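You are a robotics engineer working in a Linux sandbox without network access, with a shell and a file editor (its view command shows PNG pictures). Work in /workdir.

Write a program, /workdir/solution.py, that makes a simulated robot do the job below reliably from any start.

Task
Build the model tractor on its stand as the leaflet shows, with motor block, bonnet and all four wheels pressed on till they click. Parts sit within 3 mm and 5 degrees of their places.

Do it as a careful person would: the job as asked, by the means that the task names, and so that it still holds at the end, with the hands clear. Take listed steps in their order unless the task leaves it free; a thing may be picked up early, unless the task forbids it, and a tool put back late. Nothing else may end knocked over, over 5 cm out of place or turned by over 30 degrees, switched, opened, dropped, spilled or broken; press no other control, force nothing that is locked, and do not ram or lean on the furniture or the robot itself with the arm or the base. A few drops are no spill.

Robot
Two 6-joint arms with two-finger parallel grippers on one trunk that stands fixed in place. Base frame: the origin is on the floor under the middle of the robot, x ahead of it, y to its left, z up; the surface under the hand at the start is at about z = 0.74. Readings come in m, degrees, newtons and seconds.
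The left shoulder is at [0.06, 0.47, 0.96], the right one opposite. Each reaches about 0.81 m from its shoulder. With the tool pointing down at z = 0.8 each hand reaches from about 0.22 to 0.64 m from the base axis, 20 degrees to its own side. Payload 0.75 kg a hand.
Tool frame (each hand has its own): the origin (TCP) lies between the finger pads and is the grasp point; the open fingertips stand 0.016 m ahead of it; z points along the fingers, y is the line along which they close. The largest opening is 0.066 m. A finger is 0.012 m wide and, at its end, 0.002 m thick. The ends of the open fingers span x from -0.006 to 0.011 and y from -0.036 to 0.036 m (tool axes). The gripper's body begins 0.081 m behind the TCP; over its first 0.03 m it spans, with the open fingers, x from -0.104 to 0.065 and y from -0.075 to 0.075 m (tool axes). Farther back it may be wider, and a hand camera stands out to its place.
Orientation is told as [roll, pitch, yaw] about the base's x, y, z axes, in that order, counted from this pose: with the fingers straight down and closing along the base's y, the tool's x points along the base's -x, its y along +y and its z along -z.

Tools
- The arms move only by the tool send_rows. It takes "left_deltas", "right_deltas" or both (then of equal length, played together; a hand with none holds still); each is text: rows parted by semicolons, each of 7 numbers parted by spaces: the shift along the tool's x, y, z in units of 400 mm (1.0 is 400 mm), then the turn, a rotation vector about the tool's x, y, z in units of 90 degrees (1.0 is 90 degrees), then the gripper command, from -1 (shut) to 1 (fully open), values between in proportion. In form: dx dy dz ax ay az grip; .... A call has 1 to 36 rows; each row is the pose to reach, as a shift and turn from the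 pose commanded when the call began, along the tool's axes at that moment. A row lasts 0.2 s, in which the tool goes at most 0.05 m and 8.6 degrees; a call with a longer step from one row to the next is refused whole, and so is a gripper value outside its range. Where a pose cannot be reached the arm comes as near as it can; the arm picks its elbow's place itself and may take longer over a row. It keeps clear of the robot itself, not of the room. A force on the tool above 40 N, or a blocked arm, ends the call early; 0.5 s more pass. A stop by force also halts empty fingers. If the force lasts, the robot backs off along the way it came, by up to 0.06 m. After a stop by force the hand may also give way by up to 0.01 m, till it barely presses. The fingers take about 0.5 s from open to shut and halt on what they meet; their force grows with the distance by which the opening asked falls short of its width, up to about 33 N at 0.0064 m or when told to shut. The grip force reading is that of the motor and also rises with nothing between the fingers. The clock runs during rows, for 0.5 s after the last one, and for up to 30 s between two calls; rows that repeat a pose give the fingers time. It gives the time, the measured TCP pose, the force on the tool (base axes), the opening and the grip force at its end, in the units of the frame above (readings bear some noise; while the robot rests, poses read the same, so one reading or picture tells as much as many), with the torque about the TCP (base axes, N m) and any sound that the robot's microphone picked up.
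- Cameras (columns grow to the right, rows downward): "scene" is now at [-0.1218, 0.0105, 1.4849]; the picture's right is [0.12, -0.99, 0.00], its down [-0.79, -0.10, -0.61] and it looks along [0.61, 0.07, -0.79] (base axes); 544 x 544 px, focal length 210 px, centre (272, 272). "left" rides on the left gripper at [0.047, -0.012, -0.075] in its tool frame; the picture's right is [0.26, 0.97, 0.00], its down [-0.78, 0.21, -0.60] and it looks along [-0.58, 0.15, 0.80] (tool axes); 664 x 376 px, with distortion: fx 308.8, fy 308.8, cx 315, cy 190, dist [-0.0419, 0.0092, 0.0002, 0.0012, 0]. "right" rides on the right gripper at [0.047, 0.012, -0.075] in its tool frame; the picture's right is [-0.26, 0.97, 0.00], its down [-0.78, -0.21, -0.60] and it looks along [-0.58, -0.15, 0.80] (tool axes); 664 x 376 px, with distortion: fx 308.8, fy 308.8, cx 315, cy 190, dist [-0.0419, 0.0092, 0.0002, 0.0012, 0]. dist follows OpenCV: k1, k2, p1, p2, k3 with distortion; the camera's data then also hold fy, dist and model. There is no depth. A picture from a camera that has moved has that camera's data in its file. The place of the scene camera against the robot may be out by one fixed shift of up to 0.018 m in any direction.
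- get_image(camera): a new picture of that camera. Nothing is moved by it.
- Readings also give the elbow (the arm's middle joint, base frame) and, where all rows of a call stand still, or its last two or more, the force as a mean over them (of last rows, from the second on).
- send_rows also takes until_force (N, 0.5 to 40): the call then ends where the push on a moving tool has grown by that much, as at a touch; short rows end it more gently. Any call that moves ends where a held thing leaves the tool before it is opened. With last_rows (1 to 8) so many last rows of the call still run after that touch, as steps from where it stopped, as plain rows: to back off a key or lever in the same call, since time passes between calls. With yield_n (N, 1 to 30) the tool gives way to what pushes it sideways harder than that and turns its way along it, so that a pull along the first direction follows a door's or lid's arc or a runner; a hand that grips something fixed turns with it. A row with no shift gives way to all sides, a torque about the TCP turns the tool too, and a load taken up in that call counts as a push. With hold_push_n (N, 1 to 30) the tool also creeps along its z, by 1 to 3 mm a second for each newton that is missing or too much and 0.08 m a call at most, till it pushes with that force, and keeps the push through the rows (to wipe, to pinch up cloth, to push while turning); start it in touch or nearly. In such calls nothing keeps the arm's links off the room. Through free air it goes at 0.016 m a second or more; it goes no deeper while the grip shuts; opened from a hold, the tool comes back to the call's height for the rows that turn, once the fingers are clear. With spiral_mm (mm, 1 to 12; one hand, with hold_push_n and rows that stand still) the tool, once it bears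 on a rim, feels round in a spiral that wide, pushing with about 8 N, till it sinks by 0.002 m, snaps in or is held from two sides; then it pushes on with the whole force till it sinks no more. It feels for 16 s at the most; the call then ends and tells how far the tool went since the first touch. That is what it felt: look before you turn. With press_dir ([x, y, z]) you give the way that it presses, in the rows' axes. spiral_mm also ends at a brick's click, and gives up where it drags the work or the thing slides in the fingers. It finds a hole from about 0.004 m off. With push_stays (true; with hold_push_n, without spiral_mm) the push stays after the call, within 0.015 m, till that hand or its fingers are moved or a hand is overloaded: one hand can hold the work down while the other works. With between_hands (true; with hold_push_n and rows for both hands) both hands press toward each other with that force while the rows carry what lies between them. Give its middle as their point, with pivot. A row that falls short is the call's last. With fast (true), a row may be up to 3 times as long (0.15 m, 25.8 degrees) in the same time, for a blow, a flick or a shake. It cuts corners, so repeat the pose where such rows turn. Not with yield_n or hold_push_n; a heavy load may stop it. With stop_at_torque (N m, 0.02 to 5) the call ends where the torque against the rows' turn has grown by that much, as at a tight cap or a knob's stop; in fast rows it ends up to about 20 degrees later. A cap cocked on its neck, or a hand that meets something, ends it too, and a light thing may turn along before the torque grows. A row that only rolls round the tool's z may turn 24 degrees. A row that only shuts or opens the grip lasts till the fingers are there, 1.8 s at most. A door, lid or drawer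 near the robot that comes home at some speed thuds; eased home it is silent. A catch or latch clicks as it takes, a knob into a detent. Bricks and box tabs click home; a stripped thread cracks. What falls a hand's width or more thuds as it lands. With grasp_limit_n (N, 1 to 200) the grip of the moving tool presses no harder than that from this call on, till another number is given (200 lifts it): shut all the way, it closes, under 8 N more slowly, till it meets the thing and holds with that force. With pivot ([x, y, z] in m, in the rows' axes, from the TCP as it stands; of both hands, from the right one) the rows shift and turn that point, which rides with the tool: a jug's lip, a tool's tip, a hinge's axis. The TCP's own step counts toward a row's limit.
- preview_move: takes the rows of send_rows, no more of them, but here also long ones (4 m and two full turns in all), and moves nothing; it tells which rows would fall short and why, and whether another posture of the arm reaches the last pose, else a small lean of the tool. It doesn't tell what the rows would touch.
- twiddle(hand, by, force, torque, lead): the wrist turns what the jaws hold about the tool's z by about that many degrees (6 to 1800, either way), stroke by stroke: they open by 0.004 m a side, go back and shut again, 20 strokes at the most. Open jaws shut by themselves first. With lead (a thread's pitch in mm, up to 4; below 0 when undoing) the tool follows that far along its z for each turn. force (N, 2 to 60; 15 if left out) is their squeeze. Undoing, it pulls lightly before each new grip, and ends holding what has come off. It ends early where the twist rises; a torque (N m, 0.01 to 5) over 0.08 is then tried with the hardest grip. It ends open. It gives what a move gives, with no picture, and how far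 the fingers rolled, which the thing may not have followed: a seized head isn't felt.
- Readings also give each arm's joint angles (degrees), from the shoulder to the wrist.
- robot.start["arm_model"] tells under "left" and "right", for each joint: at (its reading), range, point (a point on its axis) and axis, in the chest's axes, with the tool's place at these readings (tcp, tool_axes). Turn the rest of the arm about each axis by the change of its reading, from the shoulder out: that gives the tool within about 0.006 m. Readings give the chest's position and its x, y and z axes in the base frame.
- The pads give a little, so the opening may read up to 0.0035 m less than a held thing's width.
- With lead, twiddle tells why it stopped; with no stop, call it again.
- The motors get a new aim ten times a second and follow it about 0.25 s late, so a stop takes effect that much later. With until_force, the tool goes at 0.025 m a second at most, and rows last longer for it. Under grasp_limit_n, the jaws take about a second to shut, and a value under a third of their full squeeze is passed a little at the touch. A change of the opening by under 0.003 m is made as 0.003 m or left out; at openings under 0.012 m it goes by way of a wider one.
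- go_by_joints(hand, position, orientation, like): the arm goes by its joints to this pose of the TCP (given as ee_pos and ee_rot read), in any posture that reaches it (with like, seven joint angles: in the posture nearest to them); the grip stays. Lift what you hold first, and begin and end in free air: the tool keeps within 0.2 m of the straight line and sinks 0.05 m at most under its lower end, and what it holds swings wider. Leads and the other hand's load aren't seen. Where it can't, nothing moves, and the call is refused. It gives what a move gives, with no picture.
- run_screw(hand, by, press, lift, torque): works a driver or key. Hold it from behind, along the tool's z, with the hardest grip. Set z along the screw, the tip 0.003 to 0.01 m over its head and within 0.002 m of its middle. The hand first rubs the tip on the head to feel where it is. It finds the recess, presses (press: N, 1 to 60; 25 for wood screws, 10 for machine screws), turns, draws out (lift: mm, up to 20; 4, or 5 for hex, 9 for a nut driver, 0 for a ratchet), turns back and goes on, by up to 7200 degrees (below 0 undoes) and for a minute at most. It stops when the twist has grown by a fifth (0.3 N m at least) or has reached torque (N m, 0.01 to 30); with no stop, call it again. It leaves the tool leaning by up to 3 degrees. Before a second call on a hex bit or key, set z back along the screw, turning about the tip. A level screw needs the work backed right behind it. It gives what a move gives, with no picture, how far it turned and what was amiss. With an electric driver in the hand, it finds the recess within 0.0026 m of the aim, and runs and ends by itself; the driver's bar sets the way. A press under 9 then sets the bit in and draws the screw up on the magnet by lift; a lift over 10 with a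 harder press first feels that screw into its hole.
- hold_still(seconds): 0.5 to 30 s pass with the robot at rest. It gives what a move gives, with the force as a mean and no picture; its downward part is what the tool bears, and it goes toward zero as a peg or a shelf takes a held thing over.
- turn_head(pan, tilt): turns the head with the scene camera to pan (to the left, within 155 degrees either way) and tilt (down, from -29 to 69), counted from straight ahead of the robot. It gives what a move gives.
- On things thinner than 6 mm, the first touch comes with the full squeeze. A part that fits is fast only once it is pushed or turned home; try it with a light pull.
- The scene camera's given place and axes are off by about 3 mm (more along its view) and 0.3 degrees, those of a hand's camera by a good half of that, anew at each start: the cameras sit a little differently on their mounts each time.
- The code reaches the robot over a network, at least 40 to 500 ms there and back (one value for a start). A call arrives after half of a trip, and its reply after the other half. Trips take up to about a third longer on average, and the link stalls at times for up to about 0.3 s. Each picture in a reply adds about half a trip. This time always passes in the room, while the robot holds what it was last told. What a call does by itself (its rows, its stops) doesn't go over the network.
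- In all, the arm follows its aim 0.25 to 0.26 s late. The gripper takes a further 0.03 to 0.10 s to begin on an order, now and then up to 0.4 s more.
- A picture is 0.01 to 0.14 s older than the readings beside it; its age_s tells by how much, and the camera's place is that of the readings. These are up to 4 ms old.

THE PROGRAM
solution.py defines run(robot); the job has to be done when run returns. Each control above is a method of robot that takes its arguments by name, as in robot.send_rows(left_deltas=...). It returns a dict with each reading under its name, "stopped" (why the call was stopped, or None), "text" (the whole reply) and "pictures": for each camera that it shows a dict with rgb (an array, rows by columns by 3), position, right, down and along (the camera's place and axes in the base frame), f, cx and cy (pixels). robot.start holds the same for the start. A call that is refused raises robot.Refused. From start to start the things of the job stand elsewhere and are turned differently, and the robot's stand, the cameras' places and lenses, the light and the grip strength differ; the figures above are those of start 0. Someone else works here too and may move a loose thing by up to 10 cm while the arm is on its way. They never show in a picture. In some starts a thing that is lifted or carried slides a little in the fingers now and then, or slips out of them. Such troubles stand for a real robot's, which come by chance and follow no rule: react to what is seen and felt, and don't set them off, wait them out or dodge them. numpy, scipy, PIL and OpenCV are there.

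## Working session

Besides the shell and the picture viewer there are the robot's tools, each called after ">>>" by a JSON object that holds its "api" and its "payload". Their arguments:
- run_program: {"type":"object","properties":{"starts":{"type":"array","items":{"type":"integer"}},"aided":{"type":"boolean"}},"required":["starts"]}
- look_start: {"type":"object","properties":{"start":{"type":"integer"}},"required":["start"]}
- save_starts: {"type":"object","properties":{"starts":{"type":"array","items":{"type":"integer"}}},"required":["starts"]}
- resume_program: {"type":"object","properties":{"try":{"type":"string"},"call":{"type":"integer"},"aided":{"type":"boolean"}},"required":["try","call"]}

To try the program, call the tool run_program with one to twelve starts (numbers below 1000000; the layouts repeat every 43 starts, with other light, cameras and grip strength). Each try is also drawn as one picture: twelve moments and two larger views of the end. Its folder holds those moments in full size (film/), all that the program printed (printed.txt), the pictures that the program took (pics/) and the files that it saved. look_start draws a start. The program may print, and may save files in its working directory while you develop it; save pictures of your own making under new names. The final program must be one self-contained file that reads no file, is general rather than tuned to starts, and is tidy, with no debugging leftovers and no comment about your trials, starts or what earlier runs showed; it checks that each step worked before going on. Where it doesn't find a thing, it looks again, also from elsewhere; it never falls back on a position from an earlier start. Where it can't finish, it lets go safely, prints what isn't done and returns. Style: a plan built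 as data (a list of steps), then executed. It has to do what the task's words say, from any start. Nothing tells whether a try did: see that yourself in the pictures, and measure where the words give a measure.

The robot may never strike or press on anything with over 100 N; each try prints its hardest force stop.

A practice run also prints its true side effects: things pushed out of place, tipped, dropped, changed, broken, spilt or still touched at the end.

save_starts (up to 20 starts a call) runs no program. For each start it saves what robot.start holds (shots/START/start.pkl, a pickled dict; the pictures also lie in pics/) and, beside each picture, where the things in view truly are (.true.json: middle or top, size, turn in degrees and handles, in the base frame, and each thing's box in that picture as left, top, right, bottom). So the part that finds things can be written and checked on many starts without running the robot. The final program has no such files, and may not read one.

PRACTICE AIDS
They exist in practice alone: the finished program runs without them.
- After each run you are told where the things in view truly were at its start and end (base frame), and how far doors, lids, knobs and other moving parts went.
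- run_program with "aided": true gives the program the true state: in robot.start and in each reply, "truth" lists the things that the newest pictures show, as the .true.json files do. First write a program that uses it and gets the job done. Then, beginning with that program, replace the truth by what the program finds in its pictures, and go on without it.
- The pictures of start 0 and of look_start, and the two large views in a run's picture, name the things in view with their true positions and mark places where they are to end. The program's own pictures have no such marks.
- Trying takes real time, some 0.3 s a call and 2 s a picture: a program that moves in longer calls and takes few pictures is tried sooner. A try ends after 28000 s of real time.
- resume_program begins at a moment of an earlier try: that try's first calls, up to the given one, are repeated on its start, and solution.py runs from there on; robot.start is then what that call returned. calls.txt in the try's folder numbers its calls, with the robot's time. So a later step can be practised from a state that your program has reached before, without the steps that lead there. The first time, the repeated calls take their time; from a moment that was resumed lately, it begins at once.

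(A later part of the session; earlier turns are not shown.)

```bash
cd /workdir; ls; ls dev src; wc -l src/* dev/*.py
```

```text
dev
pics
runs
shots
solution.py
src
start0
v
dev:
ba.py
ba0.py
basic.py
cast.pkl
chassis_fit.pkl
chassis_views.pkl
crops.py
e1.py
e2.py
e3.py
e4.py
f1.py
f2.py
f3.py
f4.py
f5.py
f6.py
f7.py
fit.json
h1.py
kin.py
lib.py
models0.py
mont.py
sheet.py
survey.pkl
tab.py
views_air.pkl
views_ballast.pkl
views_bonnet.pkl
views_dash.pkl
views_exhaust.pkl
views_front.pkl
views_grille.pkl
views_motor.pkl
views_mudguard.pkl
views_rear.pkl
views_roll.pkl
views_seat.pkl
views_steering.pkl

src:
a_geom.py
b_solids.py
c0_colours.py
d_vision.py
   87 src/a_geom.py
  143 src/b_solids.py
   26 src/c0_colours.py
  121 src/d_vision.py
   84 dev/ba.py
   33 dev/ba0.py
   40 dev/basic.py
   20 dev/crops.py
   16 dev/e1.py
   26 dev/e2.py
   36 dev/e3.py
   34 dev/e4.py
   23 dev/f1.py
   17 dev/f2.py
   36 dev/f3.py
   22 dev/f4.py
   44 dev/f5.py
   33 dev/f6.py
   22 dev/f7.py
   16 dev/h1.py
   92 dev/kin.py
    7 dev/lib.py
   88 dev/models0.py
   12 dev/mont.py
   13 dev/sheet.py
   16 dev/tab.py
 1107 total
```

```bash
cd /workdir; cat src/a_geom.py src/b_solids.py src/c0_colours.py src/d_vision.py
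```

```text
"""Builds the model tractor on its stand. Lengths are in mm, poses are 4 x 4 matrices."""
import itertools
from dataclasses import dataclass

import cv2
import numpy as np
from scipy.spatial.transform import Rotation

# ---------------------------------------------------------------- geometry

X, Y, Z = np.eye(3)


def pose(rotation=np.eye(3), place=(0, 0, 0)):
    matrix = np.eye(4)
    matrix[:3, :3], matrix[:3, 3] = rotation, place
    return matrix


def shift(x=0.0, y=0.0, z=0.0):
    return pose(place=(x, y, z))


def exp_rot(vector):
    return cv2.Rodrigues(np.asarray(vector, float))[0]


def log_rot(rotation):
    return Rotation.from_matrix(rotation[:3, :3]).as_rotvec()


def turn(axis, degrees):
    return pose(exp_rot(np.asarray(axis, float) * np.radians(degrees)))


def inverse(matrix):
    return pose(matrix[:3, :3].T, -matrix[:3, :3].T @ matrix[:3, 3])


def apply(matrix, points):
    return np.asarray(points, float) @ matrix[:3, :3].T + matrix[:3, 3]


def unit(vectors):
    return vectors / np.maximum(np.linalg.norm(vectors, axis=-1, keepdims=True), 1e-9)


def twist(vector):
    """The pose for a shift and a rotation vector, given as six numbers."""
    return pose(exp_rot(vector[3:6]), vector[:3])


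def untwist(matrix):
    return np.r_[matrix[:3, 3], log_rot(matrix)]


def apart(a, b):
    """Distance and angle in degrees between two poses."""
    step = untwist(inverse(a) @ b)
    return np.linalg.norm(step[:3]), np.degrees(np.linalg.norm(step[3:]))


def squared_up(axes, place):
    u, _, v = np.linalg.svd(np.array(axes, float).T)
    return pose(u @ v, place)


def swing(a, b):
    """The shortest turn that takes direction a to direction b."""
    axis = np.cross(a, b)
    if np.linalg.norm(axis) < 1e-9:
        axis = np.cross(a, X if abs(a[0]) < 0.9 else Y) * 1e-6
    return pose(exp_rot(unit(axis) * np.arctan2(np.linalg.norm(np.cross(a, b)), np.dot(a, b))))


def angle(a, b):
    return np.degrees(np.arccos(np.clip(np.dot(unit(a), unit(b)), -1, 1)))


def heading(matrix):
    return np.degrees(np.arctan2(matrix[1, 0], matrix[0, 0]))


def wrap(degrees):
    return (degrees + 180) % 360 - 180


# ---------------------------------------------------------------- solid models


@dataclass
class Solid:
    """A convex body lofted through rings of corners and grown by a radius."""
    rings: np.ndarray
    colour: str
    radius: float = 0.0
    creased: bool = True

    def at(self, matrix):
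        return Solid(apply(matrix, self.rings), self.colour, self.radius, self.creased)


def box(x0, x1, y0, y1, z0, z1, colour, radius=0.0):
    (x0, x1), (y0, y1), (z0, z1) = [(min(p) + radius, max(p) - radius) for p in ((x0, x1), (y0, y1), (z0, z1))]
    rings = [[(x0, y0, z), (x1, y0, z), (x1, y1, z), (x0, y1, z)] for z in (z0, z1)]
    return Solid(np.array(rings, float), colour, radius, min(x1 - x0, y1 - y0, z1 - z0) + 2 * radius > 1.5)


def lathe(foot, axis, profile, colour, sides=14):
    """A round body about an axis through foot; profile lists (height, radius)."""
    around = np.arange(sides) * 2 * np.pi / sides
    grow = 2 / (1 + np.cos(np.pi / sides))
    rings = [np.c_[grow * r * np.cos(around), grow * r * np.sin(around), np.full(sides, h)] for h, r in profile]
    thick = abs(profile[-1][0] - profile[0][0]) > 1.5
    return Solid(np.array(rings), colour, 0.0, thick).at(shift(*foot) @ swing(Z, unit(np.array(axis, float))))


def rod(start, end, radius, colour):
    step = np.subtract(end, start).astype(float)
    solid = lathe(start, step, [(0, radius), (np.linalg.norm(step), radius)], colour, 10)
    solid.creased = False
    return solid


def prism(outline, y0, y1, colour, radius=0.0):
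    """A convex outline in x and z, drawn out along y."""
    return Solid(np.array([[(x, y, z) for x, z in outline] for y in (y0, y1)], float), colour, radius)


def peg(x, y, z, radius=2.5, height=8.0, axis=Z):
    return lathe((x, y, z), axis, [(0, radius), (height - 2.5, radius), (height, radius * 0.55)], 'steel', 12)


def spot(place, axis, radius, colour, sides=14):
    return lathe(place, axis, [(0, radius), (0.15, radius)], colour, sides)


class Model:
    """Solids made ready for ray casting and for finding their visible edges."""

    def __init__(self, solids):
        self.solids = solids
        self.planes, ends, sides, owner, count = [], [], [], [], 0
        for index, solid in enumerate(solids):
            rings = solid.rings
            levels, n = rings.shape[:2]
            following = np.roll(rings, -1, 1)
            bands = np.cross(following[1:] - rings[:-1], rings[1:] - following[:-1]).reshape(-1, 3)
            caps = np.cross(rings[[0, -1]], following[[0, -1]]).sum(1)
            normals = unit(np.vstack([bands, caps]))
            middles = np.vstack([(rings[:-1] + following[:-1] + rings[1:] + following[1:]).reshape(-1, 3) / 4,
                                 rings[[0, -1]].mean(1)])
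            normals *= np.where(((middles - rings.mean((0, 1))) * normals).sum(1) < 0, -1, 1)[:, None]
            self.planes.append((normals, (normals * middles).sum(1) + solid.radius))
            corner = np.arange(levels * n).reshape(levels, n)
            face = np.vstack([np.full(n, len(bands)), corner[:-1], np.full(n, len(bands) + 1)])
            ends.append(count + np.c_[np.r_[corner.ravel(), corner[:-1].ravel()],
                                      np.r_[np.roll(corner, -1, 1).ravel(), corner[1:].ravel()]])
            sides.append(normals[np.c_[np.r_[face[:-1].ravel(), corner[:-1].ravel()],
                                       np.r_[face[1:].ravel(), np.roll(corner[:-1], 1, 1).ravel()]]])
            owner.append(np.full(len(ends[-1]), index))
            count += levels * n
        self.corners = np.vstack([s.rings.reshape(-1, 3) for s in solids])
        self.ends, self.sides, self.owner = np.vstack(ends), np.vstack(sides), np.concatenate(owner)
        self.radii = np.array([s.radius for s in solids])
        self.colours = np.array([COLOUR_NAMES.index(s.colour) for s in solids])
        self.creased = (np.array([s.creased for s in solids])[self.owner]
                        & ((self.sides[:, 0] * self.sides[:, 1]).sum(1) < 0.5))
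        self.middles = np.array([s.rings.mean((0, 1)) for s in solids])
        self.reaches = self.radii + [np.linalg.norm(s.rings - m, axis=2).max() for s, m in zip(solids, self.middles)]
        self.middle = (self.corners.min(0) + self.corners.max(0)) / 2
        self.reach = np.linalg.norm(self.corners - self.middle, axis=1).max()
        sharp = np.flatnonzero(self.creased)
        for side in (0, 1):
            beside = (self.corners[self.ends[sharp]].mean(1) - self.sides[sharp, 1 - side] * 0.3
                      + self.sides[sharp, side] * (0.2 + self.radii[self.owner[sharp], None]))
            self.creased[sharp[self.distance(beside) < 0]] = False

    def cast(self, eye, rays, skip=None):
        """Depth, solid and surface normal where each unit ray first meets the model."""
        depth, hit, normal = np.full(len(rays), np.inf), np.full(len(rays), -1), np.zeros((len(rays), 3))
        offsets = self.middles - eye
        near = offsets @ rays.T > np.sqrt(np.maximum((offsets ** 2).sum(1) - self.reaches ** 2, 0))[:, None]
        near[(offsets ** 2).sum(1) < self.reaches ** 2] = True
        if skip is not None:
            near[skip, np.arange(len(rays))] = False
        for index in np.flatnonzero(near.any(1)):
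            which = np.flatnonzero(near[index])
            normals, heights = self.planes[index]
            slope = normals @ rays[which].T + 1e-12
            reach = (heights - normals @ eye)[:, None] / slope
            entries = np.where(slope < 0, reach, -np.inf)
            enter = entries.max(0)
            nearer = (enter < np.where(slope > 0, reach, np.inf).min(0)) & (enter > 0) & (enter < depth[which])
            which = which[nearer]
            depth[which], hit[which], normal[which] = enter[nearer], index, normals[entries[:, nearer].argmax(0)]
        return depth, hit, normal

    def edges(self, eye, spacing):
        """Points on the outlines and creases seen from eye, spacing radians apart, hidden or not."""
        a, b = self.corners[self.ends[:, 0]], self.corners[self.ends[:, 1]]
        sight = (a + b) / 2 - eye
        distance = np.linalg.norm(sight, axis=1)
        facing = np.einsum('eij,ej->ei', self.sides, sight) / distance[:, None]
        outline = (facing[:, 0] < 0) != (facing[:, 1] < 0)
        usable = outline | (self.creased & (facing.max(1) < -0.15))
        length = np.linalg.norm(np.cross(b - a, sight), axis=1) / distance ** 2 * usable
        total = np.cumsum(length)
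        marks = np.arange(spacing / 2, total[-1], spacing)
        edge = np.searchsorted(total, marks)
        share = 1 - (total[edge] - marks) / length[edge]
        along = (b - a)[edge]
        points = a[edge] + along * share[:, None]
        between = unit(self.sides[edge].sum(1))
        across = unit(np.cross(along, points - eye))
        across *= np.where((across * between).sum(1) < 0, -1, 1)[:, None]
        points += np.where(outline[edge, None], across, between) * self.radii[self.owner[edge], None]
        return points, across, outline[edge], edge, share

    def distance(self, points):
        """For each point about how far it lies outside the model (below zero inside)."""
        gaps = np.linalg.norm(points[:, None] - self.middles, axis=2) - self.reaches
        result = np.full(len(points), 15.0)
        for index in np.flatnonzero((gaps < 15).any(0)):
            which = np.flatnonzero(gaps[:, index] < 15)
            normals, heights = self.planes[index]
            result[which] = np.minimum(result[which], (points[which] @ normals.T - heights).max(1))
        return result


# ---------------------------------------------------------------- what the things look like

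# Log brightness, log red over green and log green over blue against the table's white: mean and spread of each.
COLOURS = {
    'blue': (-0.75, 0.45, -0.09, 0.06, -0.26, 0.07),
    'frame': (-0.75, 0.50, 0.00, 0.035, -0.05, 0.045),
    'black': (-1.35, 0.45, 0.04, 0.07, 0.00, 0.08),
    'steel': (-0.60, 0.60, 0.02, 0.15, 0.00, 0.12),
    'teal': (-0.85, 0.45, -0.85, 0.33, -0.05, 0.09),
    'grey': (-0.55, 0.40, 0.03, 0.045, 0.00, 0.07),
    'cream': (-0.35, 0.40, 0.10, 0.05, 0.25, 0.08),
    'yellow': (-0.60, 0.45, 0.29, 0.10, 0.90, 0.25),
    'brown': (-1.05, 0.40, 0.50, 0.12, 0.27, 0.11),
    'red': (-0.85, 0.35, 0.85, 0.18, 0.55, 0.20),
    'copper': (-1.00, 0.50, 0.55, 0.20, 0.45, 0.25),
    'orange': (-0.60, 0.40, 0.50, 0.20, 0.65, 0.30),
    'bars': (-1.10, 0.70, 0.12, 0.10, 0.20, 0.18),
    'pipe': (-0.70, 0.35, 0.06, 0.07, 0.07, 0.11),
    'table': (-0.05, 0.35, 0.00, 0.025, 0.00, 0.035),
    'wood': (-0.18, 0.35, 0.15, 0.035, 0.24, 0.055),
}
COLOUR_NAMES = list(COLOURS)
COLOUR_MEANS = np.array(list(COLOURS.values()), np.float32)[:, 0::2]
COLOUR_SPREADS = np.array(list(COLOURS.values()), np.float32)[:, 1::2]


# ---------------------------------------------------------------- pictures


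class Picture:
    """A camera picture with its lens, its colours measured against white, and where it was taken from."""

    def __init__(self, data):
        self.rgb = np.asarray(data['rgb'], np.float32)
        self.height, self.width = self.rgb.shape[:2]
        self.focal = data['f']
        self.matrix = np.array([[data['f'], 0, data['cx']], [0, data.get('fy', data['f']), data['cy']], [0, 0, 1.0]])
        self.lens = np.array(data.get('dist', np.zeros(5)), float)
        self.read_pose = squared_up([data['right'], data['down'], data['along']], np.array(data['position']) * 1000)
        self.pose = self.read_pose
        self.white = np.full(3, 200.0, np.float32)
        self.hidden = np.zeros((self.height, self.width), bool)

    def project(self, points):
        """Pixels of points given in the camera's axes."""
        flat = points[..., :2] / np.maximum(points[..., 2:], 1.0)
        x, y = flat[..., 0], flat[..., 1]
        k1, k2, p1, p2, k3 = self.lens
        r = np.minimum(x * x + y * y, 3.0)
        swell = 1 + r * (k1 + r * (k2 + r * k3))
        bent = np.stack([x * swell + 2 * p1 * x * y + p2 * (r + 2 * x * x),
                         y * swell + 2 * p2 * x * y + p1 * (r + 2 * y * y)], -1)
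        return bent * self.matrix.diagonal()[:2] + self.matrix[:2, 2]

    def rays(self, pixels):
        flat = cv2.undistortPoints(np.asarray(pixels, float).reshape(-1, 1, 2), self.matrix, self.lens)[:, 0]
        return unit(np.c_[flat, np.ones(len(flat))])

    def shows(self, pixels, margin=3):
        """Which pixels lie in the picture and are not behind the fingers."""
        u = np.clip(np.rint(pixels[..., 0]).astype(int), 0, self.width - 1)
        v = np.clip(np.rint(pixels[..., 1]).astype(int), 0, self.height - 1)
        inside = (u >= margin) & (u < self.width - margin) & (v >= margin) & (v < self.height - margin)
        return inside & ~self.hidden[v, u]

    def sample(self, pixels):
        return cv2.remap(self.rgb, pixels.astype(np.float32), None, cv2.INTER_LINEAR, borderMode=cv2.BORDER_REPLICATE)

    def tones(self, rgb):
        """Log brightness and two log colour ratios against white."""
        r, g, b = np.moveaxis(np.log((rgb + 6) / (self.white + 6) + 0.03), -1, 0)
        return np.stack([(r + g + b) / 3, r - g, g - b], -1)


def likeness(tones, colours):
    """From 0 to 1: how well tones fit the colours with these indices."""
    miss = (tones - COLOUR_MEANS[colours]) / COLOUR_SPREADS[colours]
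    return (1 + (miss * miss).sum(-1) / 8) ** -3


@dataclass
class Edges:
    """Visible edge points of a model, in its own axes, with the colours on either side."""
    points: np.ndarray
    across: np.ndarray
    inner: np.ndarray
    outer: np.ndarray
    trust: np.ndarray
    source: tuple


def visible_edges(picture, model, in_camera, others=(), spacing=3.0):
    """others: (model, pose in the camera) of things that may hide the model or lie behind it."""
    eye = inverse(in_camera)[:3, 3]
    points, across, outline, edge, share = model.edges(eye, spacing / picture.focal)
    seen = apply(in_camera, points)
    keep = picture.shows(picture.project(seen)) & (seen[:, 2] > 25)
    points, across, outline, edge, share = (a[keep] for a in (points, across, outline, edge, share))
    owner = model.owner[edge]
    rays = points + across * 0.2 - eye
    distance = np.linalg.norm(rays, axis=1)
    rays = unit(rays)
    depth, hit, normal = model.cast(eye, rays, owner)
    inner, outer = model.colours[owner], np.where(hit < 0, -1, model.colours[hit])
    for other, other_in_camera in others:
        relative = inverse(other_in_camera) @ in_camera
        other_depth, other_hit, _ = other.cast(apply(relative, eye), rays @ relative[:3, :3].T)
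        outer = np.where(other_depth < depth, other.colours[other_hit], outer)
        depth = np.minimum(depth, other_depth)
    outer = np.where(outline, outer, inner)
    flush = np.einsum('eij,ej->ei', model.sides[edge], normal).max(1) > 0.9
    seam = outline & (outer == inner) & (depth < distance + 1.5) & flush
    keep = (depth > distance - 0.8 - model.radii[owner]) & ~seam
    trust = np.where(outer == inner, np.where(outline, 0.5, 0.35), 1.0)
    return Edges(points[keep], across[keep], inner[keep], outer[keep], trust[keep], (edge[keep], share[keep]))


def match_edges(picture, edges, in_camera, span):
    """Seeks each edge within span pixels across itself. Gives the offsets, their worth and their Jacobian."""
    seen = apply(in_camera, edges.points)
    pixels = picture.project(seen)
    nudged = [picture.project(seen + axis * 0.01) for axis in in_camera[:3, :3].T]
    moves = (np.stack(nudged, -1) - pixels[..., None]) / 0.01
    sight = unit(edges.points - inverse(in_camera)[:3, 3])
    along = unit(np.einsum('nij,nj->ni', moves, np.cross(sight, edges.across)))
    normal = along[:, ::-1] * [1, -1]
    normal *= np.sign(np.einsum('ni,nij,nj->n', normal, moves, edges.across))[:, None]
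    steps = np.arange(-span - 3, span + 4)
    line = pixels[:, None] + normal[:, None] * steps[:, None]
    rgb = sum(picture.sample(line + along[:, None] * side) for side in (-1.2, 0, 1.2)) / 3
    slope = np.linalg.norm(rgb[:, 2:] - rgb[:, :-2], axis=2)[:, 1:-1]
    before, here, after = slope[:, :-2], slope[:, 1:-1], slope[:, 2:]
    fine = 0.5 * (before - after) / np.minimum(before - 2 * here + after, -1e-6)
    offsets = steps[3:-3] + np.clip(fine, -0.5, 0.5)
    contrast = here / (rgb[:, 3:-3].mean(2) + 40)
    worth = contrast ** 2 / (contrast ** 2 + 0.15 ** 2) * ((here >= before) & (here > after))
    tones = picture.tones(rgb)
    inside = likeness(tones, edges.inner[:, None])
    outside = np.where(edges.outer[:, None] < 0, 1 - 0.8 * inside, likeness(tones, edges.outer[:, None]))
    worth *= (0.1 + 0.9 * np.sqrt(inside[:, 1:-5])) * (0.1 + 0.9 * np.sqrt(outside[:, 5:-1]))
    worth *= picture.shows(line[:, 3:-3])
    best = (worth * np.exp(-(offsets / span) ** 2)).argmax(1)
    rows = np.arange(len(best))
    gradient = np.einsum('ni,nij->nj', normal, moves)
    return offsets[rows, best], worth[rows, best], np.c_[gradient, np.cross(edges.points, gradient)]
```

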